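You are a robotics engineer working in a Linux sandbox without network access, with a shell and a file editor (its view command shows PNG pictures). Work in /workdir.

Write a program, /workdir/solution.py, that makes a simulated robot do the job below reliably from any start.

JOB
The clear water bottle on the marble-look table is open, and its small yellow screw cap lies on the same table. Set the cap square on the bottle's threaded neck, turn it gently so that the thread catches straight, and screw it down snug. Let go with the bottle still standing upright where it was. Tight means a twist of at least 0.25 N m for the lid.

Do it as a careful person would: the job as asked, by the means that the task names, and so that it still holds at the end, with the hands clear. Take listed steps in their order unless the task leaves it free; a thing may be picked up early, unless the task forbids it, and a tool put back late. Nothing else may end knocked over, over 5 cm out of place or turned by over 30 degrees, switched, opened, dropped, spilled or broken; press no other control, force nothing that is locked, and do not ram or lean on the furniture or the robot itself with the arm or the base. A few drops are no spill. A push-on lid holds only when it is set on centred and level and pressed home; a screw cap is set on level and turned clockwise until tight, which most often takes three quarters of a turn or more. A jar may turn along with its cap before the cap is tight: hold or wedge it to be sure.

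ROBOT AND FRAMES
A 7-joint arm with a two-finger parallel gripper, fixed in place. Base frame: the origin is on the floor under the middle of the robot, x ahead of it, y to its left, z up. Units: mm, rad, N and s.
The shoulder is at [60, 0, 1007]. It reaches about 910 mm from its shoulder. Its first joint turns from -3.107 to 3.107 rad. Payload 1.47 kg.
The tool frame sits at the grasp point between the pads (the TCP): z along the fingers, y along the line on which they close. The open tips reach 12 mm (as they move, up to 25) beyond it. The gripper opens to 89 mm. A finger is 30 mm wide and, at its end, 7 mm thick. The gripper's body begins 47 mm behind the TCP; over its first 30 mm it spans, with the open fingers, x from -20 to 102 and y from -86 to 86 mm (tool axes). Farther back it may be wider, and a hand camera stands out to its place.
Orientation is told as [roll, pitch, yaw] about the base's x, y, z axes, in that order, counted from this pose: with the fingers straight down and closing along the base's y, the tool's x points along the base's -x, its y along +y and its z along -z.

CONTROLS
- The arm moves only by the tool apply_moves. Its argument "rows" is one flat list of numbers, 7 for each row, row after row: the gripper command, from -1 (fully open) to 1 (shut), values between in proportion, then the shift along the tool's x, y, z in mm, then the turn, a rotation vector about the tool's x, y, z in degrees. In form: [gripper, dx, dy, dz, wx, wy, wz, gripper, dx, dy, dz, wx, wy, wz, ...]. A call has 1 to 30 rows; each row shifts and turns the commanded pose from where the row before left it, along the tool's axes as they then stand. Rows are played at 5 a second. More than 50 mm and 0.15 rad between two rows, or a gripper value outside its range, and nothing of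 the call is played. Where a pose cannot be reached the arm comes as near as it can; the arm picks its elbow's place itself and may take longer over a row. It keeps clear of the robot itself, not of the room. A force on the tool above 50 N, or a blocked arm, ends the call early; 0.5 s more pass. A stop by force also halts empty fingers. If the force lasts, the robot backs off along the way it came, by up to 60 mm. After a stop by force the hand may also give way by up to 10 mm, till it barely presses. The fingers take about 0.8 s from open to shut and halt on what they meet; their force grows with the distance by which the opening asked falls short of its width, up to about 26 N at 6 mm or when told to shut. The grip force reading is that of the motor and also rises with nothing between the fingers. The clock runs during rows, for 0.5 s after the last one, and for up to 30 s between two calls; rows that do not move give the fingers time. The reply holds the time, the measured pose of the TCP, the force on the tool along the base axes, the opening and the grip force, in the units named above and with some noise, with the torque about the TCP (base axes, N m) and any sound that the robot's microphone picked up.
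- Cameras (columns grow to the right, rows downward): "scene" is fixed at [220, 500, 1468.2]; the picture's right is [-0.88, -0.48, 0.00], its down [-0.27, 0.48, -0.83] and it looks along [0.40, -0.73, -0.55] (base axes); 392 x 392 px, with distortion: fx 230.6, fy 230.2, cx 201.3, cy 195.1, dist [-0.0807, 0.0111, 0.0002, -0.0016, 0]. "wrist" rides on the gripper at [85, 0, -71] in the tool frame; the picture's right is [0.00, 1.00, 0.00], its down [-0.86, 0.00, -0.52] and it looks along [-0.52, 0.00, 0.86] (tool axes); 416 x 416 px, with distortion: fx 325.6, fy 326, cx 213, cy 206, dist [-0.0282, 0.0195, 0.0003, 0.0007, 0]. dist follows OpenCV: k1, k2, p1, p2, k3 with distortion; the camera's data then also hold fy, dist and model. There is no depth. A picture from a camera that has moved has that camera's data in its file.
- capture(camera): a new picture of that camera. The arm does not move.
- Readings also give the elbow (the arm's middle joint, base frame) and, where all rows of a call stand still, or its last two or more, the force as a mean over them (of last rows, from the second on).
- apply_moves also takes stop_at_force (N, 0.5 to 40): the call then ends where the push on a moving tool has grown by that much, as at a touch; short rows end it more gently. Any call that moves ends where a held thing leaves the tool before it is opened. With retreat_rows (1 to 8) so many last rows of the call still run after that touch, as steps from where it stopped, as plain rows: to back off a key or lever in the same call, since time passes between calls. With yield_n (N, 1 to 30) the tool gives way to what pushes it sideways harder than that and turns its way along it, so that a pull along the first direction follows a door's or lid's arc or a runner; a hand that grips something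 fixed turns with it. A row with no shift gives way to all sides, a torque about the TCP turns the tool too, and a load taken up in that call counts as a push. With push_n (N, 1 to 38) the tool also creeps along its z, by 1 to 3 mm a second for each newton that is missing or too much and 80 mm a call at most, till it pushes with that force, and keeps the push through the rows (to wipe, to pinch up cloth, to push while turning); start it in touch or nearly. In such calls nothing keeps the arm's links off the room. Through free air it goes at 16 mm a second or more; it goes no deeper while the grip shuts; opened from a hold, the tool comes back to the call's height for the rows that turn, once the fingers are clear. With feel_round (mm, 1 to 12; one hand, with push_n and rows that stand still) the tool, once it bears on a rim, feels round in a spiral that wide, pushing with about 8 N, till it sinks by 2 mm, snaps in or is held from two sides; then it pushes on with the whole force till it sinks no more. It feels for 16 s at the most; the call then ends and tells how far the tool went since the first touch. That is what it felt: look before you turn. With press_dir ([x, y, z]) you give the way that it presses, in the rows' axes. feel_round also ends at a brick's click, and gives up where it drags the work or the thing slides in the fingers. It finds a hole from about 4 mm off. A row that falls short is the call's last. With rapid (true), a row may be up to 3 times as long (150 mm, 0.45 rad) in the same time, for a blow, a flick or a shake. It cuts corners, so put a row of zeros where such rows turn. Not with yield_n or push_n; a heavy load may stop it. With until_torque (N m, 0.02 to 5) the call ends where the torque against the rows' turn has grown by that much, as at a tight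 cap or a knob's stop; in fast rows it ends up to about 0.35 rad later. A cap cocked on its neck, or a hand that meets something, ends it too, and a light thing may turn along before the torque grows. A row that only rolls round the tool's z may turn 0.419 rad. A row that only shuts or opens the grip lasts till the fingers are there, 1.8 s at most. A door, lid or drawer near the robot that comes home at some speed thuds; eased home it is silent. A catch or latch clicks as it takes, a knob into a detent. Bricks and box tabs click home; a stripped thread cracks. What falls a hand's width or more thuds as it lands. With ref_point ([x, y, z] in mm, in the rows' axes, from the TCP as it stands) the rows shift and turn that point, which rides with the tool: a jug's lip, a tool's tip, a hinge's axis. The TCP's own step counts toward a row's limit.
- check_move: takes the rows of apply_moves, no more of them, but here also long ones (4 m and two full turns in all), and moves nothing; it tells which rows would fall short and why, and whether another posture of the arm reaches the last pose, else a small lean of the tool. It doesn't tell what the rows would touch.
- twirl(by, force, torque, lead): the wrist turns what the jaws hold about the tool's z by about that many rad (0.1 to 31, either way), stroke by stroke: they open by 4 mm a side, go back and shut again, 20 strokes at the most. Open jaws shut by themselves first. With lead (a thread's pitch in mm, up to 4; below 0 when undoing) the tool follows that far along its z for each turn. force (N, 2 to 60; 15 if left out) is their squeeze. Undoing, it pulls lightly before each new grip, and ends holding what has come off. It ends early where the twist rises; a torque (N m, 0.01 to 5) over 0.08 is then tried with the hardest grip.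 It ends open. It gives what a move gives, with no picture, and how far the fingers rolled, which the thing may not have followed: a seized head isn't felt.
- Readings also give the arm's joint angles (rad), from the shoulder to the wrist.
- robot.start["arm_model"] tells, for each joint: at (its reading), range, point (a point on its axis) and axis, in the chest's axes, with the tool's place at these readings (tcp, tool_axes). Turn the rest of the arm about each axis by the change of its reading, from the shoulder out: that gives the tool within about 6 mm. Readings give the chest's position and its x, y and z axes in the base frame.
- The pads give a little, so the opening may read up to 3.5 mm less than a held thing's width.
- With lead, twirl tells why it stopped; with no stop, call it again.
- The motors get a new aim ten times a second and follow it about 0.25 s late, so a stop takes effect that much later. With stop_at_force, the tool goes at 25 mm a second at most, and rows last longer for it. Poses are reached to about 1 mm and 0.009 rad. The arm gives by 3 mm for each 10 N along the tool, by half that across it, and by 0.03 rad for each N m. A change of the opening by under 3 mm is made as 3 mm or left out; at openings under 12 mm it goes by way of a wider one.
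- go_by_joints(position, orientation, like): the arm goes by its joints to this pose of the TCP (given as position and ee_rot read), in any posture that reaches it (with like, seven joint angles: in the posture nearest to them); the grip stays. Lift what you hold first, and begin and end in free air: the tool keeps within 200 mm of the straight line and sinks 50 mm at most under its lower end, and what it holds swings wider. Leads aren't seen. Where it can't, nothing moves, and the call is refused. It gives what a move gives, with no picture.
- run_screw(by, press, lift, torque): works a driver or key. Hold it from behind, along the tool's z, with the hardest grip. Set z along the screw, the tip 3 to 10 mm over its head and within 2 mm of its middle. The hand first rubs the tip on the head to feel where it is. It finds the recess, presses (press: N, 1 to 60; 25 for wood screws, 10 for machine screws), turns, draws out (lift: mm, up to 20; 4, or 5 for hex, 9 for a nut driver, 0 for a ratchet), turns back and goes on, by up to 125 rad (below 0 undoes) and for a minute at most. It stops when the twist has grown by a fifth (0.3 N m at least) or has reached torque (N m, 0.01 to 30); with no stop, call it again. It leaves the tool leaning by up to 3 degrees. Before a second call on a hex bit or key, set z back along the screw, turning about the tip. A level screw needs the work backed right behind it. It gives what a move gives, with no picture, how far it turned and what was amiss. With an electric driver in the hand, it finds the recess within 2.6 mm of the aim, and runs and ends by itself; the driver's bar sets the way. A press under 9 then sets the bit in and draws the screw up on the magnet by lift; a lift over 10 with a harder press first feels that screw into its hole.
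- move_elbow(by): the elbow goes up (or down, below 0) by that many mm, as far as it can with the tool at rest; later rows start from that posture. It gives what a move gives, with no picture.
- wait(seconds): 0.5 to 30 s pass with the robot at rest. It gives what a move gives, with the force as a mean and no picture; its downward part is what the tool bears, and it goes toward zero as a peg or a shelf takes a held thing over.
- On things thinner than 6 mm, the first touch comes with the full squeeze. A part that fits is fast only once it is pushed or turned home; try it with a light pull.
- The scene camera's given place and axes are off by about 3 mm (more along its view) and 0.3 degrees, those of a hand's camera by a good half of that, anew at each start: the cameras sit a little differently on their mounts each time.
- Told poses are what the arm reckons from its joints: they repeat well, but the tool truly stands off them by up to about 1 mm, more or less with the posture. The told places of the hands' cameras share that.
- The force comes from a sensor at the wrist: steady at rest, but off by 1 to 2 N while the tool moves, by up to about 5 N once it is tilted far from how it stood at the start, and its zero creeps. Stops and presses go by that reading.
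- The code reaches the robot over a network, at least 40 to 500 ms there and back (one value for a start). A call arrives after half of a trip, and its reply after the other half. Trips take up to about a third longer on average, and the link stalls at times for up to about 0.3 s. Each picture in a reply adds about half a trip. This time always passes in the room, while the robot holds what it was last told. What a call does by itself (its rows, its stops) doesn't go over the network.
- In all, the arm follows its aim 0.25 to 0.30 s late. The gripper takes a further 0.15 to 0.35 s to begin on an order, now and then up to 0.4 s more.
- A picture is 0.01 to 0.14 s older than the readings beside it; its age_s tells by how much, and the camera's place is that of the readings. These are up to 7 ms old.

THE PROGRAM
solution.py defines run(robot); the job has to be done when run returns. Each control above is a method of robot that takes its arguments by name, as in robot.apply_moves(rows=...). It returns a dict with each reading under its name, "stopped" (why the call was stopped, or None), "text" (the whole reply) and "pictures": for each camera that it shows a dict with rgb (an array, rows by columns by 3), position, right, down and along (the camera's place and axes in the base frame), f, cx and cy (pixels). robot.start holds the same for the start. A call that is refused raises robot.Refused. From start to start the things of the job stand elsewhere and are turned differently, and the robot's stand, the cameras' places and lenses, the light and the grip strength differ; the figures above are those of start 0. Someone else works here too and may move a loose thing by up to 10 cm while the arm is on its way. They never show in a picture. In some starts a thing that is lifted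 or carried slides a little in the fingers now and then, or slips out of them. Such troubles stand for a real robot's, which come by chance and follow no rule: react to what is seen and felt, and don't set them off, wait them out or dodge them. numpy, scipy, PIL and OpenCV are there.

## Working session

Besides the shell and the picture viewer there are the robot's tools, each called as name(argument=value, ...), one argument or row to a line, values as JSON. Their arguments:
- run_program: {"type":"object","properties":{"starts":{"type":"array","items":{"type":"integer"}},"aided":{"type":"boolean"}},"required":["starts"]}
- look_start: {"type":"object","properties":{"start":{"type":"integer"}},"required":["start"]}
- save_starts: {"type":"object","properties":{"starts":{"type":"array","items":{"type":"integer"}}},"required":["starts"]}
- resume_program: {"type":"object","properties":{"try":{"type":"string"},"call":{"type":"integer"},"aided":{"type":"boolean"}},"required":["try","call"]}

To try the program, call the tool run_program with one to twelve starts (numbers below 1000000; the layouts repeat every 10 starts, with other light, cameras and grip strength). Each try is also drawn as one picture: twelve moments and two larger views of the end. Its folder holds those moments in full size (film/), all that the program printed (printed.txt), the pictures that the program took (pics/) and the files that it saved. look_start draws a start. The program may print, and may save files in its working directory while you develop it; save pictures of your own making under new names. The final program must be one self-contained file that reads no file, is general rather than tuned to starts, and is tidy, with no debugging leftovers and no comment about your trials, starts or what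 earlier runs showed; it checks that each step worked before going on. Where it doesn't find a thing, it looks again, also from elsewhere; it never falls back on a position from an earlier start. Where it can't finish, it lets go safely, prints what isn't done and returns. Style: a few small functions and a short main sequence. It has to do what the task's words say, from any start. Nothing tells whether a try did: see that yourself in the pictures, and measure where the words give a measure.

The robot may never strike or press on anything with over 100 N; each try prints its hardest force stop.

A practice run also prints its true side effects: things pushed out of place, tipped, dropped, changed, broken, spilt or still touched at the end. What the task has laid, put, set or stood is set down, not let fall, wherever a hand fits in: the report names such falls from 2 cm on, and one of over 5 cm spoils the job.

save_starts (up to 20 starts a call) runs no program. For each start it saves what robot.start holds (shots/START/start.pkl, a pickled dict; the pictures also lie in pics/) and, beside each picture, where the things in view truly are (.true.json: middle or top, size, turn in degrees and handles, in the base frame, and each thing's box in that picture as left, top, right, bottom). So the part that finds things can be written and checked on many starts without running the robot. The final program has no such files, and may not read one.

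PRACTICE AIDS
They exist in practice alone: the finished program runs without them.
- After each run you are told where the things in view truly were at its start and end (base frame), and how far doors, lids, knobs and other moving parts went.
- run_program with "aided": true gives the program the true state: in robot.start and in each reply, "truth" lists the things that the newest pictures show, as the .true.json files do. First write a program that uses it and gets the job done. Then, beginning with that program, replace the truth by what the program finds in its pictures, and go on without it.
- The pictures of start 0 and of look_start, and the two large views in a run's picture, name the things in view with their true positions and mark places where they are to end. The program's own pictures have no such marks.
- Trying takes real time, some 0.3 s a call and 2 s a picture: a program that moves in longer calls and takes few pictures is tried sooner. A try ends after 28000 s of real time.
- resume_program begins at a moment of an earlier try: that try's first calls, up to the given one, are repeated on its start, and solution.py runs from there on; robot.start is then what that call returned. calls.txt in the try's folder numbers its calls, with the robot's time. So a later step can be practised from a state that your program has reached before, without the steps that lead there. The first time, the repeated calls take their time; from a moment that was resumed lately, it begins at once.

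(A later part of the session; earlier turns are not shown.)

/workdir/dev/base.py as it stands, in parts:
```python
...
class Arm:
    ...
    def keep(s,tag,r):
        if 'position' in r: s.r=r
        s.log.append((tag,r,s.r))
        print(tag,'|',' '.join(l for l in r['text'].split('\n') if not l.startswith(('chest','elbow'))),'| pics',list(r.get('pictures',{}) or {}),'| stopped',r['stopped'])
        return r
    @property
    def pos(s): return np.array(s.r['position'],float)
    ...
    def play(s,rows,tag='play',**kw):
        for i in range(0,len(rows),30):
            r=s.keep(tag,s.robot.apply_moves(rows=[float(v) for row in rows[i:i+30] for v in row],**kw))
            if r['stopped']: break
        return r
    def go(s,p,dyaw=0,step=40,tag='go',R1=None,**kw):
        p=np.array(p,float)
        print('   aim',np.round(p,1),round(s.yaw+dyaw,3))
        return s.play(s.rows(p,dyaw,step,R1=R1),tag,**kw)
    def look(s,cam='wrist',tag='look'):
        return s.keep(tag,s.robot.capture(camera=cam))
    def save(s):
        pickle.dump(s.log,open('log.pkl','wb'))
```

run_program(
  starts=[2],
  aided=true,
)

```text
start 2: the program ran to its end; ended at 24 s after 17 calls; force stops 0; side effects: none; picture: runs/004_start2/film.png
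truly, at the start (base frame, mm): water bottle middle [401.0, 223.0, 986.0], turned -176.0 degrees
truly, at the end (base frame, mm): water bottle middle [401.0, 223.0, 986.0], turned -176.0 degrees; lid middle [601.0, 177.0, 886.0], turned -45.0 degrees; small parcel middle [749.0, 326.0, 927.0], turned -47.0 degrees; white backing paper middle [435.0, 504.0, 884.0], its own corners [[362.0, 509.0, 885.0], [430.0, 433.0, 897.0], [508.0, 499.0, 890.0], [440.0, 577.0, 884.0]], 100% lying open; fragile sticker middle [435.0, 504.0, 884.0], its own corners [[365.0, 509.0, 885.0], [430.0, 436.0, 897.0], [505.0, 500.0, 889.0], [440.0, 575.0, 883.0]], 100% lying open
0.01, 0.01] grip_width: 88.8 gripper_force: 0.0 joint angles: [1.415, -0.063, -0.782, 1.248, -0.049, 1.937, -2.524] joints allow a turn about the tool's z of: [5.585, -0.524] | pics [] | stopped None
look | taken | pics ['wrist'] | stopped None
   aim [ 401.  223. 1130.] 0.0
go | time: 4.0 position: [400.4, 223.5, 1130.0] ee_rot: [0.002, 0.002, 0.002] wrist_force: [0.4, -0.1, -0.2] wrist_torque: [0.0, 0.05, 0.0] grip_width: 88.8 gripper_force: 0.0 joint angles: [1.438, -0.305, -0.702, 1.801, -0.192, 1.576, -2.384] joints allow a turn about the tool's z of: [5.585, -1.571] | pics [] | stopped None
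look | taken | pics ['wrist'] | stopped None
look | taken | pics ['scene'] | stopped None
   aim [ 401.  223. 1130.] -1.569
go | time: 8.6 position: [401.2, 222.8, 1129.8] ee_rot: [0.002, 0.0, -1.573] wrist_force: [0.1, 0.0, -0.3] wrist_torque: [-0.01, 0.0, 0.0] grip_width: 88.8 gripper_force: 0.0 joint angles: [1.194, -0.258, -0.515, 1.803, -0.126, 1.564, -0.874] joints allow a turn about the tool's z of: [4.014, -3.142] | pics [] | stopped None
look | taken | pics ['wrist'] | stopped None
look | taken | pics ['scene'] | stopped None
   aim [ 401.  223. 1130.] -3.144
go | time: 13.3 position: [401.3, 223.4, 1130.6] ee_rot: [-0.002, 0.0, -3.142] wrist_force: [0.1, -0.1, 0.0] wrist_torque: [0.02, 0.01, 0.0] grip_width: 88.8 gripper_force: 0.0 joint angles: [1.009, -0.234, -0.363, 1.799, -0.082, 1.56, 0.654] joints allow a turn about the tool's z of: [2.443, -4.712] | pics [] | stopped None
look | taken | pics ['wrist'] | stopped None
look | taken | pics ['scene'] | stopped None
   aim [ 401.  223. 1130.] -4.713
go | time: 18.0 position: [401.0, 222.7, 1130.5] ee_rot: [-0.002, 0.002, 1.574] wrist_force: [0.1, -0.2, 0.1] wrist_torque: [0.04, 0.01, 0.0] grip_width: 88.8 gripper_force: 0.0 joint angles: [0.855, -0.225, -0.234, 1.803, -0.054, 1.559, 2.196] joints allow a turn about the tool's z of: [0.873, -6.283] | pics [] | stopped None
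look | taken | pics ['wrist'] | stopped None
look | taken | pics ['scene'] | stopped None
   aim [ 602.  177. 1130.] 3.145
go | time: 22.7 position: [601.9, 176.5, 1128.2] ee_rot: [0.003, -0.005, -3.138] wrist_force: [0.5, -0.5, -0.1] wrist_torque: [0.07, 0.07, 0.0] grip_width: 88.8 gripper_force: 0.1 joint angles: [0.536, 0.429, -0.344, 1.026, 0.14, 1.714, 0.237] joints allow a turn about the tool's z of: [2.967, -3.316] | pics [] | stopped None
look | taken | pics ['wrist'] | stopped None
look | taken | pics ['scene'] | stopped None
```

```bash
cd /workdir; ls -R runs/004_start2 | head -70; cat runs/004_start2/calls.txt | cut -c1-200; cat > dev/sheet.py <<'E'
import sys,glob,numpy as np,cv2
from PIL import Image
d,cam=sys.argv[1:3]; cols=int(sys.argv[3]) if len(sys.argv)>3 else 3; sz=int(sys.argv[4]) if len(sys.argv)>4 else 520
fs=sorted(glob.glob(f'{d}/pics/*{cam}.png'))
if len(sys.argv)>5: fs=eval('fs['+sys.argv[5]+']')
ims=[]
for f in fs:
    im=cv2.resize(np.array(Image.open(f).convert('RGB')),(sz,sz),interpolation=cv2.INTER_CUBIC)
    cv2.putText(im,f.split('/')[-1],(5,20),0,0.6,(255,0,0),2); ims.append(im)
while len(ims)%cols: ims.append(np.zeros_like(ims[0]))
Image.fromarray(np.vstack([np.hstack(ims[k:k+cols]) for k in range(0,len(ims),cols)])).save(f'dev/sheet_{cam}.png')
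E
python dev/sheet.py runs/004_start2 wrist 3 520 1:; python dev/sheet.py runs/004_start2 scene 3 520
```

```text
runs/004_start2:
calls.txt
film
film.png
log.pkl
pics
printed.txt
solution.py

runs/004_start2/film:
00_0s.png
01_5s.png
02_5s.png
03_10s.png
04_10s.png
05_14s.png
06_14s.png
07_19s.png
08_19s.png
09_24s.png
10_24s.png
11_24s.png

runs/004_start2/pics:
000_scene.json
000_scene.png
000_wrist.json
000_wrist.png
002_wrist.json
002_wrist.png
004_wrist.json
004_wrist.png
005_scene.json
005_scene.png
007_wrist.json
007_wrist.png
008_scene.json
008_scene.png
010_wrist.json
010_wrist.png
011_scene.json
011_scene.png
013_wrist.json
013_wrist.png
014_scene.json
014_scene.png
016_wrist.json
016_wrist.png
017_scene.json
017_scene.png
1 1.6 s apply_moves
2 2.0 s capture
3 4.0 s apply_moves
4 4.4 s capture
5 5.0 s capture
6 8.6 s apply_moves
7 9.0 s capture
8 9.7 s capture
9 13.3 s apply_moves
10 13.7 s capture
11 14.4 s capture
12 18.0 s apply_moves
13 18.5 s capture
14 19.1 s capture
15 22.7 s apply_moves
16 23.1 s capture
17 23.7 s capture
```

View /workdir/dev/sheet_wrist.png

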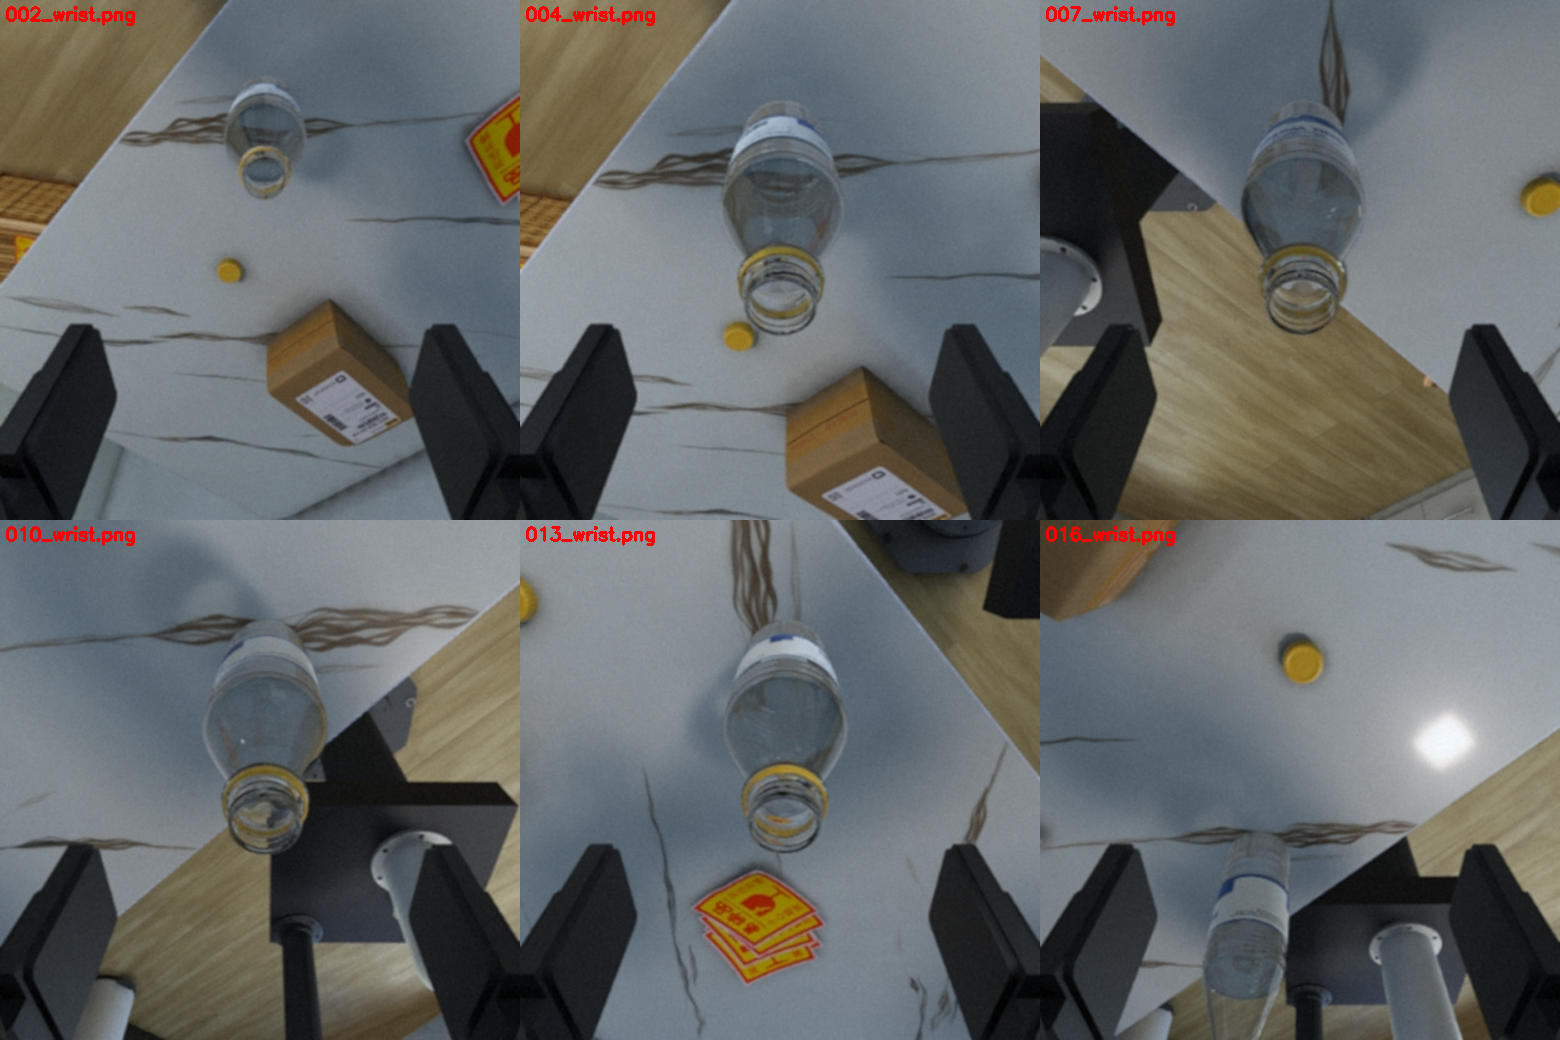

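View /workdir/runs/004_start2/film.png

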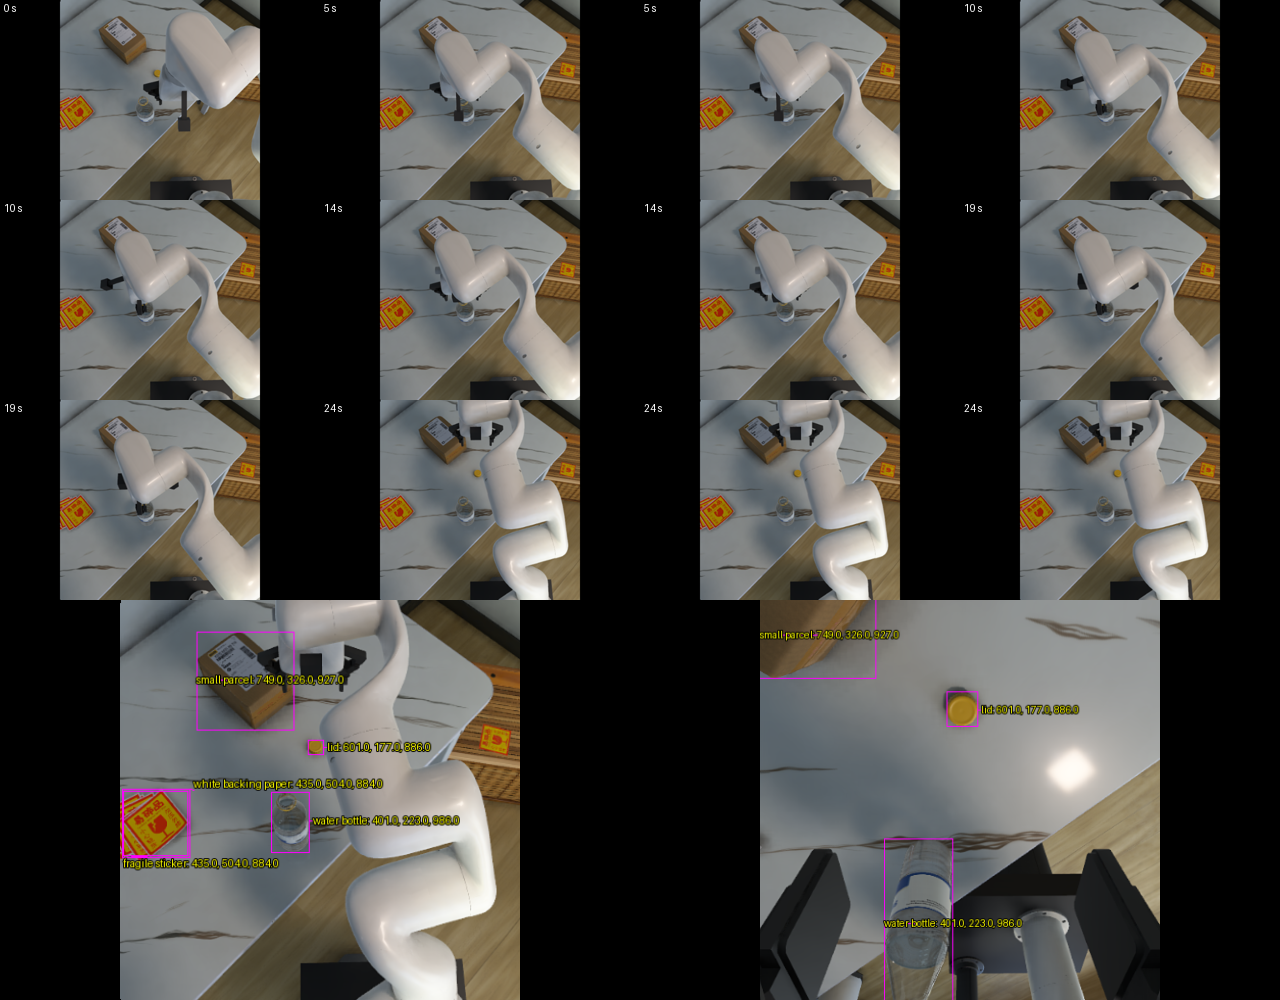

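```bash
cd /workdir; python -c "
import pickle,cv2,numpy as np
from PIL import Image
L=pickle.load(open('runs/004_start2/log.pkl','rb'))
for t,r,s in L[-3:]:
    print(t,r.get('truth'))
print(L[1][1].keys())
a=[]
for t,r,s in L[3:]:
    if 'wrist' in r['pictures'] and len(a)<4:
        im=r['pictures']['wrist']['rgb']
        a.append(cv2.resize(im[180:280,160:260],None,fx=7,fy=7,interpolation=cv2.INTER_CUBIC))
        print(s['position'],s['ee_rot'],r['pictures']['wrist']['position'],r['pictures']['wrist']['right'])
Image.fromarray(np.vstack([np.hstack(a[:2]),np.hstack(a[2:])])).save('dev/z.png')
"
```

```text
go [{'name': 'water bottle', 'centre': [401.0, 223.0, 986.0], 'size': [64.0, 64.0, 213.0], 'yaw': -176.0, 'tilt': 0, 'foot_top_z': [880.0, 1093.0]}, {'name': 'lid', 'centre': [601.0, 177.0, 886.0], 'size': [32.0, 32.0, 13.0], 'yaw': -45.0, 'tilt': 0, 'foot_top_z': [880.0, 893.0]}, {'name': 'small parcel', 'centre': [749.0, 326.0, 927.0], 'size': [118.0, 179.0, 94.0], 'yaw': -47.0, 'tilt': 0, 'foot_top_z': [880.0, 974.0]}, {'name': 'white backing paper', 'centre': [435.0, 504.0, 884.0], 'corners': [[440.0, 577.0, 884.0], [362.0, 509.0, 885.0], [430.0, 433.0, 897.0], [508.0, 499.0, 890.0]], 'top_z': 897.0, 'own_corners': [[362.0, 509.0, 885.0], [430.0, 433.0, 897.0], [508.0, 499.0, 890.0], [440.0, 577.0, 884.0]], 'lies_open': 1.0}, {'name': 'fragile sticker', 'centre': [435.0, 504.0, 884.0], 'corners': [[440.0, 575.0, 883.0], [365.0, 509.0, 885.0], [430.0, 436.0, 897.0], [505.0, 500.0, 889.0]], 'top_z': 897.0, 'own_corners': [[365.0, 509.0, 885.0], [430.0, 436.0, 897.0], [505.0, 500.0, 889.0], [440.0, 575.0, 883.0]], 'lies_open': 1.0}]
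look [{'name': 'water bottle', 'centre': [401.0, 223.0, 986.0], 'size': [64.0, 64.0, 213.0], 'yaw': -176.0, 'tilt': 0, 'foot_top_z': [880.0, 1093.0]}, {'name': 'lid', 'centre': [601.0, 177.0, 886.0], 'size': [32.0, 32.0, 13.0], 'yaw': -45.0, 'tilt': 0, 'foot_top_z': [880.0, 893.0]}, {'name': 'small parcel', 'centre': [749.0, 326.0, 927.0], 'size': [118.0, 179.0, 94.0], 'yaw': -47.0, 'tilt': 0, 'foot_top_z': [880.0, 974.0]}, {'name': 'white backing paper', 'centre': [435.0, 504.0, 884.0], 'corners': [[440.0, 577.0, 884.0], [362.0, 509.0, 885.0], [430.0, 433.0, 897.0], [508.0, 499.0, 890.0]], 'top_z': 897.0, 'own_corners': [[362.0, 509.0, 885.0], [430.0, 433.0, 897.0], [508.0, 499.0, 890.0], [440.0, 577.0, 884.0]], 'lies_open': 1.0}, {'name': 'fragile sticker', 'centre': [435.0, 504.0, 884.0], 'corners': [[440.0, 575.0, 883.0], [365.0, 509.0, 885.0], [430.0, 436.0, 897.0], [505.0, 500.0, 889.0]], 'top_z': 897.0, 'own_corners': [[365.0, 509.0, 885.0], [430.0, 436.0, 897.0], [505.0, 500.0, 889.0], [440.0, 575.0, 883.0]], 'lies_open': 1.0}]
look [{'name': 'water bottle', 'centre': [401.0, 223.0, 986.0], 'size': [64.0, 64.0, 213.0], 'yaw': -176.0, 'tilt': 0, 'foot_top_z': [880.0, 1093.0]}, {'name': 'lid', 'centre': [601.0, 177.0, 886.0], 'size': [32.0, 32.0, 13.0], 'yaw': -45.0, 'tilt': 0, 'foot_top_z': [880.0, 893.0]}, {'name': 'small parcel', 'centre': [749.0, 326.0, 927.0], 'size': [118.0, 179.0, 94.0], 'yaw': -47.0, 'tilt': 0, 'foot_top_z': [880.0, 974.0]}, {'name': 'white backing paper', 'centre': [435.0, 504.0, 884.0], 'corners': [[440.0, 577.0, 884.0], [362.0, 509.0, 885.0], [430.0, 433.0, 897.0], [508.0, 499.0, 890.0]], 'top_z': 897.0, 'own_corners': [[362.0, 509.0, 885.0], [430.0, 433.0, 897.0], [508.0, 499.0, 890.0], [440.0, 577.0, 884.0]], 'lies_open': 1.0}, {'name':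 'fragile sticker', 'centre': [435.0, 504.0, 884.0], 'corners': [[440.0, 575.0, 883.0], [365.0, 509.0, 885.0], [430.0, 436.0, 897.0], [505.0, 500.0, 889.0]], 'top_z': 897.0, 'own_corners': [[365.0, 509.0, 885.0], [430.0, 436.0, 897.0], [505.0, 500.0, 889.0], [440.0, 575.0, 883.0]], 'lies_open': 1.0}]
dict_keys(['stopped', 'text', 'time', 'position', 'ee_rot', 'wrist_force', 'wrist_torque', 'grip_width', 'gripper_force', 'joint angles', 'elbow', "joints allow a turn about the tool's z of", 'chest position', 'chest axes', 'truth', 'pictures'])
[400.4, 223.5, 1130.0] [0.002, 0.002, 0.002] [ 315.6  223.9 1202.3] [-9.e-04  1.e+00  4.e-03]
[401.2, 222.8, 1129.8] [0.002, 0.0, -1.573] [ 401.2  308.3 1202. ] [1.0e+00 8.0e-04 2.1e-03]
[401.3, 223.4, 1130.6] [-0.002, 0.0, -3.142] [ 486.6  223.9 1203. ] [ 0.0033 -1.     -0.0024]
[401.0, 222.7, 1130.5] [-0.002, 0.002, 1.574] [ 401.3  138.5 1203. ] [-1.     -0.0019 -0.0026]
```

View /workdir/dev/z.png

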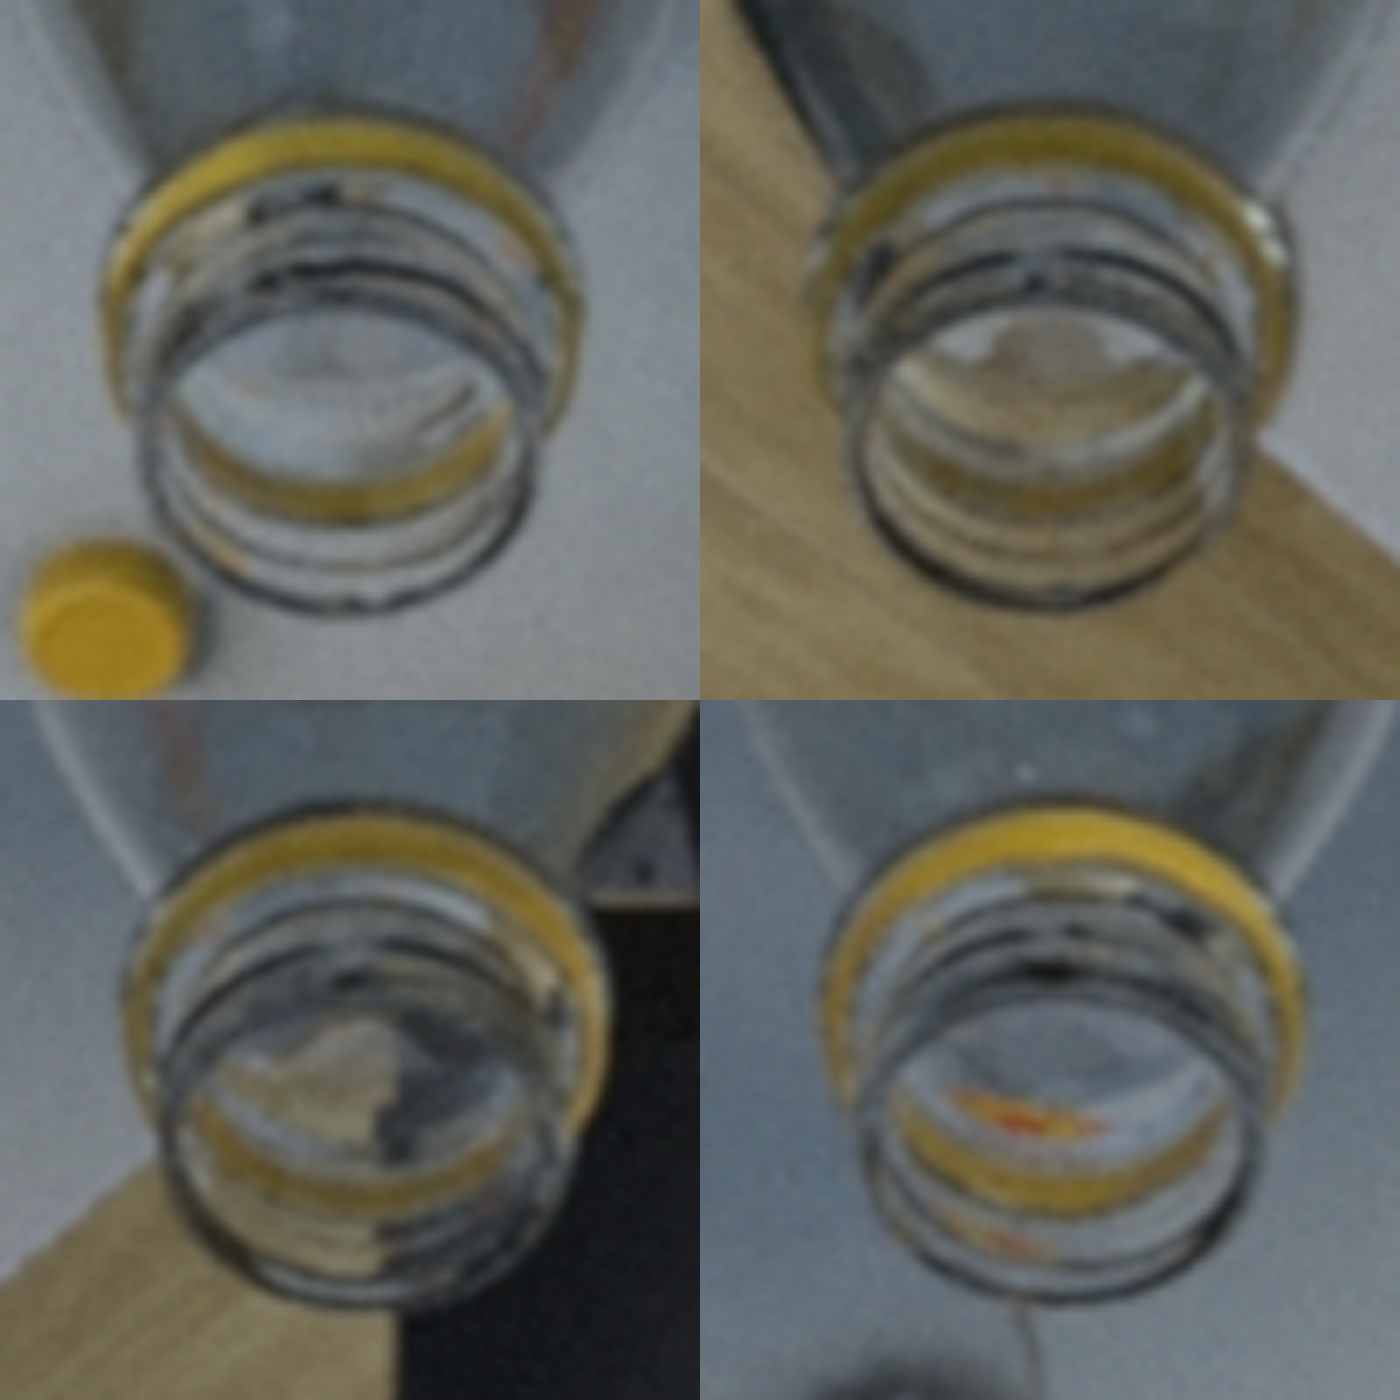

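```bash
cd /workdir; python - <<'E'
s=open('dev/base.py').read()
s=s.replace("""        print(tag,'|',' '.join(l for l in r['text'].split('\\n') if not l.startswith(('chest','elbow'))),'| pics',list(r.get('pictures',{}) or {}),'| stopped',r['stopped'])
""","""        known=('chest','elbow','joint','time','position','ee_rot','wrist_','grip')
        extra=' '.join(l for l in r['text'].split('\\n') if not l.startswith(known))
        if 'position' in r:
            print(len(s.log)-1,tag,r['time'],r['position'],r['ee_rot'],'F',r['wrist_force'],'T',r['wrist_torque'],'w',r['grip_width'],r['gripper_force'],extra,'STOP '+str(r['stopped']) if r['stopped'] else '')
        if r.get('truth') and getattr(s,'tell',0):
            print('      ',[(t['name'][:5],t['centre'],t['yaw'],t['tilt']) for t in r['truth'] if t['name'] in('lid','water bottle')])
""")
s+='''
def grip_for(w): return 1-2*w/89.
def truth(r,name): return [t for t in r['truth'] if t['name']==name][0]
'''
open('dev/base.py','w').write(s)
E
cat > dev/e2.py <<'E'
def run(robot):
    a=Arm(robot)
    b=np.array(robot.start['truth'][0]['centre'],float)
    a.go([500,200,1250])
    r=a.look()
    cap=np.array(truth(r,'lid')['centre'],float)
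    a.tell=1
    a.grip=grip_for(55)
    a.go([cap[0],cap[1],1150],-np.pi/2-0.2)
    a.go([cap[0],cap[1],960])
    a.look()
    a.go([cap[0],cap[1],907],step=15)
    a.look()
    a.grip=1
    a.play([[1,0,0,0,0,0,0]]*3,'shut')
    a.look()
    a.go([cap[0],cap[1],1160],step=25)
    a.look()
    a.go([b[0],b[1],1160],-a.yaw,step=25)
    a.go([b[0],b[1],1126],step=15)
    a.look();a.look('scene')
    a.go([b[0],b[1],1100],step=2,stop_at_force=3,tag='touch')
    a.look()
    for k in range(11):
        a.play([[1,0,0,0,0,0,7]]*4,'turn',push_n=4,until_torque=0.15)
    a.look()
    a.save()
E
cat dev/base.py dev/e2.py > solution.py
```

```text
(no output)
```

run_program(
  starts=[2],
  aided=true,
)

```text
start 2: the program ran to its end; ended at 49 s after 29 calls; force stops 0; side effects: water/cap is still touched; picture: runs/005_start2/film.png
truly, at the start (base frame, mm): water bottle middle [401.0, 223.0, 986.0], turned -176.0 degrees
truly, at the end (base frame, mm): water bottle middle [401.0, 221.0, 987.0], turned 143.0 degrees; lid middle [401.0, 222.0, 1091.0], turned 110.0 degrees; white backing paper middle [435.0, 504.0, 884.0], its own corners [[362.0, 509.0, 885.0], [430.0, 433.0, 897.0], [508.0, 499.0, 890.0], [440.0, 577.0, 884.0]], 100% lying open; fragile sticker middle [435.0, 504.0, 884.0], its own corners [[365.0, 509.0, 885.0], [430.0, 436.0, 897.0], [505.0, 500.0, 889.0], [440.0, 575.0, 883.0]], 100% lying open; white backing paper middle [425.0, 521.0, 883.0], its own corners [[353.0, 531.0, 886.0], [415.0, 449.0, 889.0], [498.0, 512.0, 886.0], [435.0, 594.0, 885.0]], 100% lying open; fragile sticker middle [425.0, 521.0, 883.0], its own corners [[355.0, 531.0, 886.0], [416.0, 452.0, 888.0], [495.0, 512.0, 886.0], [434.0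, 591.0, 885.0]], 100% lying open; white backing paper middle [433.0, 540.0, 883.0], its own corners [[363.0, 563.0, 885.0], [410.0, 471.0, 884.0], [502.0, 518.0, 886.0], [455.0, 610.0, 888.0]], 100% lying open; fragile sticker middle [433.0, 540.0, 883.0], its own corners [[365.0, 562.0, 885.0], [411.0, 473.0, 884.0], [500.0, 519.0, 886.0], [454.0, 607.0, 888.0]], 100% lying open; white backing paper middle [427.0, 554.0, 883.0], its own corners [[355.0, 568.0, 886.0], [412.0, 482.0, 883.0], [499.0, 539.0, 886.0], [442.0, 625.0, 891.0]], 100% lying open; fragile sticker middle [427.0, 554.0, 883.0], its own corners [[358.0, 568.0, 886.0], [413.0, 485.0, 882.0], [496.0, 539.0, 885.0], [441.0, 622.0, 890.0]], 100% lying open; small parcel middle [749.0, 326.0, 927.0], turned -47.0 degrees; white backing paper middle [431.0, 569.0, 884.0], its own corners [[452.0, 638.0, 896.0], [361.0, 589.0, 891.0], [410.0, 499.0, 881.0], [501.0, 548.0, 887.0]], 100% lying open; fragile sticker middle [431.0, 569.0, 884.0], its own corners [[451.0, 635.0, 895.0], [364.0, 589.0, 890.0], [411.0, 501.0, 881.0], [499.0, 549.0, 887.0]], 100% lying open
99.0], 56.0, 0)]
       [('water', [401.0, 223.0, 986.0], -176.0, 0), ('lid', [402.0, 223.0, 1100.0], 56.0, 0)]
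18 turn 30.4 [400.8, 222.9, 1113.9] [-0.004, 0.003, -0.487] F [-0.2, -0.8, 1.7] T [0.02, 0.08, 0.01] w 31.2 27.9  
       [('water', [401.0, 222.0, 987.0], -180.0, 0), ('lid', [401.0, 223.0, 1093.0], 28.0, 0)]
19 turn 32.2 [400.7, 223.3, 1113.7] [-0.003, 0.005, -0.977] F [-0.7, -0.1, 3.3] T [0.0, 0.13, 0.04] w 31.2 27.9  
       [('water', [400.0, 223.0, 987.0], 174.0, 0), ('lid', [401.0, 223.0, 1093.0], 0.0, 0)]
20 turn 34.0 [401.0, 223.1, 1113.4] [-0.004, 0.005, -1.464] F [-0.8, 0.1, 3.0] T [0.04, 0.01, 0.03] w 31.2 28.0  
       [('water', [401.0, 223.0, 987.0], 172.0, 0), ('lid', [401.0, 223.0, 1093.0], -28.0, 0)]
21 turn 35.7 [401.1, 223.3, 1113.1] [-0.001, 0.003, -1.953] F [-0.6, 0.6, 3.1] T [0.08, -0.03, 0.03] w 31.2 28.3  
       [('water', [401.0, 224.0, 987.0], 169.0, 0), ('lid', [401.0, 223.0, 1092.0], -56.0, 0)]
22 turn 37.5 [401.2, 222.6, 1112.8] [-0.002, 0.003, -2.445] F [0.5, 0.7, 3.1] T [0.02, -0.03, 0.03] w 31.2 28.1  
       [('water', [401.0, 223.0, 987.0], 166.0, 0), ('lid', [401.0, 222.0, 1092.0], -84.0, 0)]
23 turn 39.3 [400.8, 222.7, 1112.5] [0.002, 0.003, -2.935] F [0.7, 0.5, 3.0] T [-0.03, -0.1, 0.03] w 31.2 28.0  
       [('water', [401.0, 223.0, 987.0], 165.0, 0), ('lid', [401.0, 223.0, 1092.0], -112.0, 0)]
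24 turn 41.1 [401.3, 222.8, 1112.2] [0.004, 0.001, 2.861] F [0.1, 0.4, 3.2] T [-0.08, 0.01, 0.04] w 31.2 27.9  
       [('water', [402.0, 223.0, 987.0], 164.0, 0), ('lid', [401.0, 223.0, 1091.0], -140.0, 0)]
25 turn 42.9 [401.2, 222.3, 1112.1] [0.003, 0.002, 2.374] F [0.3, -0.6, 3.3] T [-0.18, 0.08, 0.03] w 31.2 27.7  
       [('water', [402.0, 223.0, 987.0], 161.0, 0), ('lid', [401.0, 222.0, 1091.0], -168.0, 1)]
26 turn 44.6 [401.2, 222.3, 1111.8] [0.007, 0.002, 1.887] F [-0.1, 0.2, 4.1] T [-0.06, 0.29, 0.02] w 31.2 28.3  
       [('water', [402.0, 223.0, 987.0], 160.0, 0), ('lid', [401.0, 222.0, 1091.0], 165.0, 1)]
27 turn 46.4 [401.3, 222.3, 1111.3] [0.009, 0.003, 1.394] F [0.0, -0.2, 3.4] T [0.01, 0.16, 0.04] w 31.2 28.0  
       [('water', [402.0, 222.0, 987.0], 158.0, 0), ('lid', [401.0, 223.0, 1091.0], 136.0, 0)]
28 turn 48.2 [400.5, 222.3, 1111.1] [0.01, 0.003, 0.909] F [-1.3, -0.6, 3.4] T [0.03, 0.28, 0.02] w 31.6 28.1  
       [('water', [401.0, 221.0, 987.0], 143.0, 1), ('lid', [401.0, 222.0, 1091.0], 109.0, 1)]
       [('water', [401.0, 221.0, 987.0], 143.0, 1), ('lid', [401.0, 222.0, 1091.0], 109.0, 1)]
```

```bash
cd /workdir; head -50 runs/005_start2/printed.txt | cut -c1-260; python dev/sheet.py runs/005_start2 wrist 3 520 1:
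```

```text
0 start 0.0 [339.2, 117.4, 1259.7] [0.0, -0.002, 0.002] F [0.0, 0.0, 0.0] T [0.0, 0.0, 0.0] w 88.8 0.0  
   aim [ 500.  200. 1250.] 0.002
1 go 2.6 [500.2, 199.7, 1250.3] [0.0, -0.002, 0.002] F [0.1, -0.1, -0.1] T [0.01, 0.01, 0.0] w 88.8 0.0  
   aim [ 601.  177. 1150.] -1.769
3 go 7.0 [599.9, 176.4, 1150.5] [0.004, -0.004, -1.773] F [0.0, 0.1, -0.2] T [-0.01, 0.0, 0.01] w 54.8 0.0  
       [('water', [401.0, 223.0, 986.0], -176.0, 0), ('lid', [601.0, 177.0, 886.0], -45.0, 0)]
   aim [601. 177. 960.] -1.773
4 go 9.8 [601.2, 178.6, 959.4] [-0.006, -0.002, -1.772] F [0.0, -0.1, -0.1] T [0.0, 0.0, 0.0] w 54.8 0.1  
       [('water', [401.0, 223.0, 986.0], -176.0, 0), ('lid', [601.0, 177.0, 886.0], -45.0, 0)]
       [('water', [401.0, 223.0, 986.0], -176.0, 0), ('lid', [601.0, 177.0, 886.0], -45.0, 0)]
   aim [601. 177. 907.] -1.772
6 go 12.2 [601.0, 176.7, 906.8] [0.002, 0.009, -1.771] F [0.1, -0.1, -0.1] T [0.02, -0.01, 0.0] w 54.8 0.2  
       [('water', [401.0, 223.0, 986.0], -176.0, 0), ('lid', [601.0, 177.0, 886.0], -45.0, 0)]
       [('water', [401.0, 223.0, 986.0], -176.0, 0), ('lid', [601.0, 177.0, 886.0], -45.0, 0)]
8 shut 15.1 [601.1, 177.1, 907.2] [0.002, 0.009, -1.771] F [0.1, 0.0, 0.0] T [0.01, -0.01, -0.01] w 31.2 28.3 mean force: [0.11, -0.04, -0.01] 
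       [('water', [401.0, 223.0, 986.0], -176.0, 0), ('lid', [601.0, 177.0, 887.0], -45.0, 0)]
       [('water', [401.0, 223.0, 986.0], -176.0, 0), ('lid', [601.0, 177.0, 887.0], -45.0, 0)]
   aim [ 601.  177. 1160.] -1.771
10 go 18.9 [601.1, 177.1, 1160.0] [-0.003, 0.0, -1.77] F [0.1, 0.0, -0.3] T [0.02, 0.02, 0.0] w 31.2 27.9  
       [('water', [401.0, 223.0, 986.0], -176.0, 0), ('lid', [601.0, 177.0, 1139.0], -45.0, 1)]
       [('water', [401.0, 223.0, 986.0], -176.0, 0), ('lid', [601.0, 177.0, 1139.0], -45.0, 1)]
   aim [ 401.  223. 1160.] 0.0
12 go 23.1 [401.0, 223.5, 1160.6] [-0.002, -0.005, 0.0] F [0.2, -0.3, -0.2] T [0.05, 0.03, 0.0] w 31.2 27.6  
       [('water', [401.0, 223.0, 986.0], -176.0, 0), ('lid', [401.0, 224.0, 1140.0], 56.0, 1)]
   aim [ 401.  223. 1126.] 0.0
13 go 24.7 [401.3, 222.7, 1125.5] [-0.005, 0.009, -0.002] F [0.1, -0.1, -0.2] T [0.02, 0.02, 0.0] w 31.2 28.2  
       [('water', [401.0, 223.0, 986.0], -176.0, 0), ('lid', [402.0, 223.0, 1105.0], 56.0, 0)]
       [('water', [401.0, 223.0, 986.0], -176.0, 0), ('lid', [402.0, 222.0, 1105.0], 56.0, 0)]
       [('water', [401.0, 223.0, 986.0], -176.0, 0), ('lid', [402.0, 222.0, 1105.0], 56.0, 0)]
   aim [ 401.  223. 1100.] -0.002
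16 touch 28.0 [401.5, 223.1, 1120.3] [0.004, 0.002, -0.002] F [-0.1, -0.1, -0.3] T [0.03, 0.0, 0.0] w 31.2 27.3 stopped in row 5: the force on the tool changed by as much as was asked; the commanded pose now lies on the row's line, as far along as the tool got
       [('water', [401.0, 223.0, 986.0], -176.0, 0), ('lid', [402.0, 223.0, 1099.0], 56.0, 0)]
       [('water', [401.0, 223.0, 986.0], -176.0, 0), ('lid', [402.0, 223.0, 1100.0], 56.0, 0)]
18 turn 30.4 [400.8, 222.9, 1113.9] [-0.004, 0.003, -0.487] F [-0.2, -0.8, 1.7] T [0.02, 0.08, 0.01] w 31.2 27.9  
       [('water', [401.0, 222.0, 987.0], -180.0, 0), ('lid', [401.0, 223.0, 1093.0], 28.0, 0)]
19 turn 32.2 [400.7, 223.3, 1113.7] [-0.003, 0.005, -0.977] F [-0.7, -0.1, 3.3] T [0.0, 0.13, 0.04] w 31.2 27.9  
       [('water', [400.0, 223.0, 987.0], 174.0, 0), ('lid', [401.0, 223.0, 1093.0], 0.0, 0)]
20 turn 34.0 [401.0, 223.1, 1113.4] [-0.004, 0.005, -1.464] F [-0.8, 0.1, 3.0] T [0.04, 0.01, 0.03] w 31.2 28.0  
       [('water', [401.0, 223.0, 987.0], 172.0, 0), ('lid', [401.0, 223.0, 1093.0], -28.0, 0)]
21 turn 35.7 [401.1, 223.3, 1113.1] [-0.001, 0.003, -1.953] F [-0.6, 0.6, 3.1] T [0.08, -0.03, 0.03] w 31.2 28.3  
       [('water', [401.0, 224.0, 987.0], 169.0, 0), ('lid', [401.0, 223.0, 1092.0], -56.0, 0)]
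22 turn 37.5 [401.2, 222.6, 1112.8] [-0.002, 0.003, -2.445] F [0.5, 0.7, 3.1] T [0.02, -0.03, 0.03] w 31.2 28.1  
       [('water', [401.0, 223.0, 987.0], 166.0, 0), ('lid', [401.0, 222.0, 1092.0], -84.0, 0)]
23 turn 39.3 [400.8, 222.7, 1112.5] [0.002, 0.003, -2.935] F [0.7, 0.5, 3.0] T [-0.03, -0.1, 0.03] w 31.2 28.0  
       [('water', [401.0, 223.0, 987.0], 165.0, 0), ('lid', [401.0, 223.0, 1092.0], -112.0, 0)]
24 turn 41.1 [401.3, 222.8, 1112.2] [0.004, 0.001, 2.861] F [0.1, 0.4, 3.2] T [-0.08, 0.01, 0.04] w 31.2 27.9  
       [('water', [402.0, 223.0, 987.0], 164.0, 0), ('lid', [401.0, 223.0, 1091.0], -140.0, 0)]
25 turn 42.9 [401.2, 222.3, 1112.1] [0.003, 0.002, 2.374] F [0.3, -0.6, 3.3] T [-0.18, 0.08, 0.03] w 31.2 27.7  
       [('water', [402.0, 223.0, 987.0], 161.0, 0), ('lid', [401.0, 222.0, 1091.0], -168.0, 1)]
26 turn 44.6 [401.2, 222.3, 1111.8] [0.007, 0.002, 1.887] F [-0.1, 0.2, 4.1] T [-0.06, 0.29, 0.02] w 31.2 28.3  
```

View /workdir/dev/sheet_wrist.png

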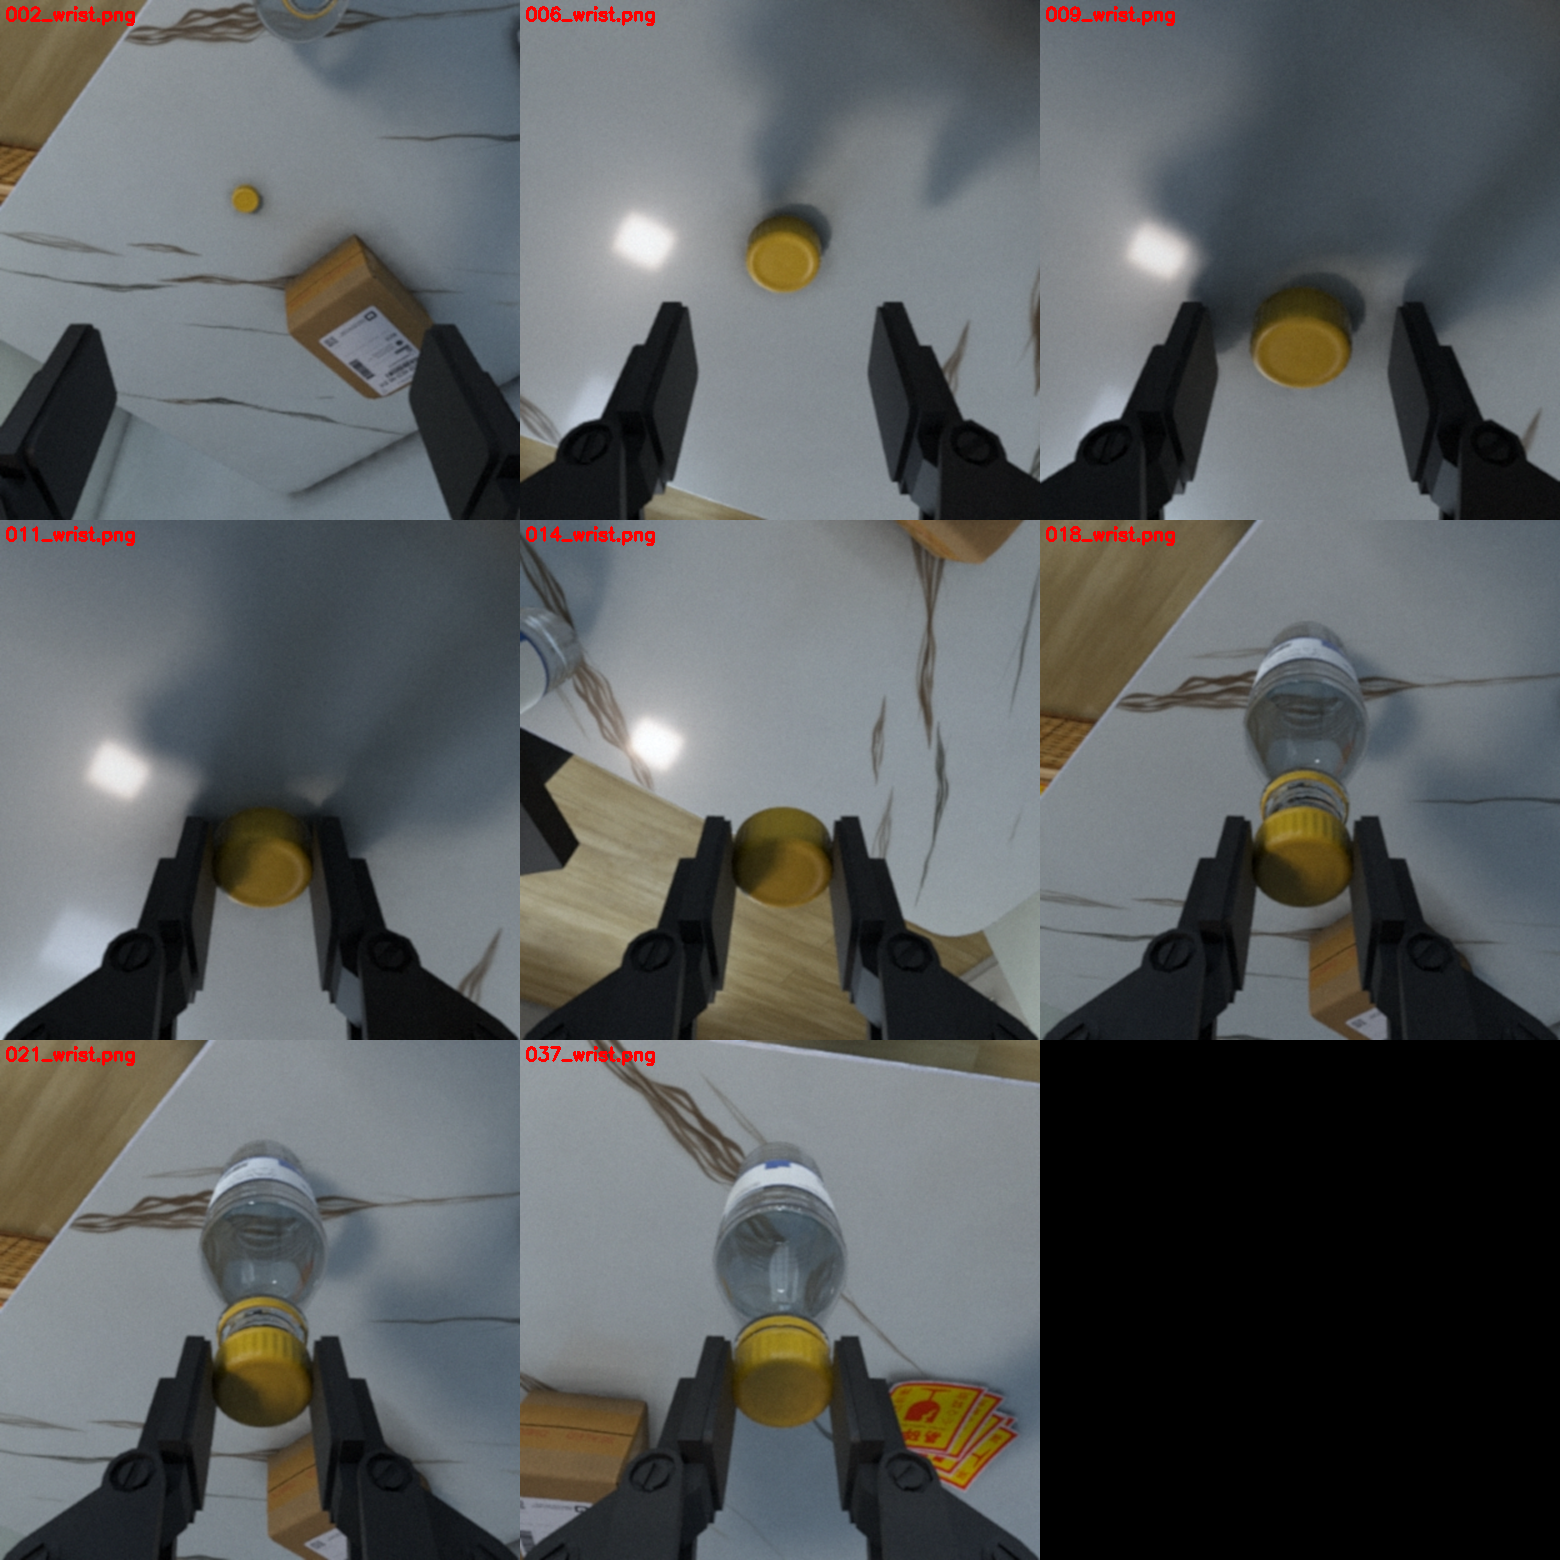

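```bash
cd /workdir; cat runs/005_start2/calls.txt | sed -n 14,20p; cat > dev/e3.py <<'E'
def run(robot):
    a=Arm(robot)
    a.tell=1; a.grip=1
    a.play([[1,0,0,0,0,0,0]]*8,'seat',push_n=5)
    a.play([[1,0,0,0,0,0,7]]*8,'turn',push_n=8,until_torque=0.15)
    a.play([[1,0,0,0,0,0,0]]*5,'seat',push_n=15)
    for k in range(3):
        a.play([[1,0,0,0,0,0,7]]*10,'turn',push_n=15,until_torque=0.15)
    a.play([[1,0,0,0,0,0,0]]*8,'seat',push_n=30)
    for k in range(9):
        a.play([[1,0,0,0,0,0,2]]*3,'turn',push_n=30,until_torque=0.3)
    a.look()
    a.save()
E
cat dev/base.py dev/e3.py > solution.py
```

```text
14 25.2 s capture
15 25.8 s capture
16 28.0 s apply_moves
17 28.4 s capture
18 30.4 s apply_moves
19 32.2 s apply_moves
20 34.0 s apply_moves
```

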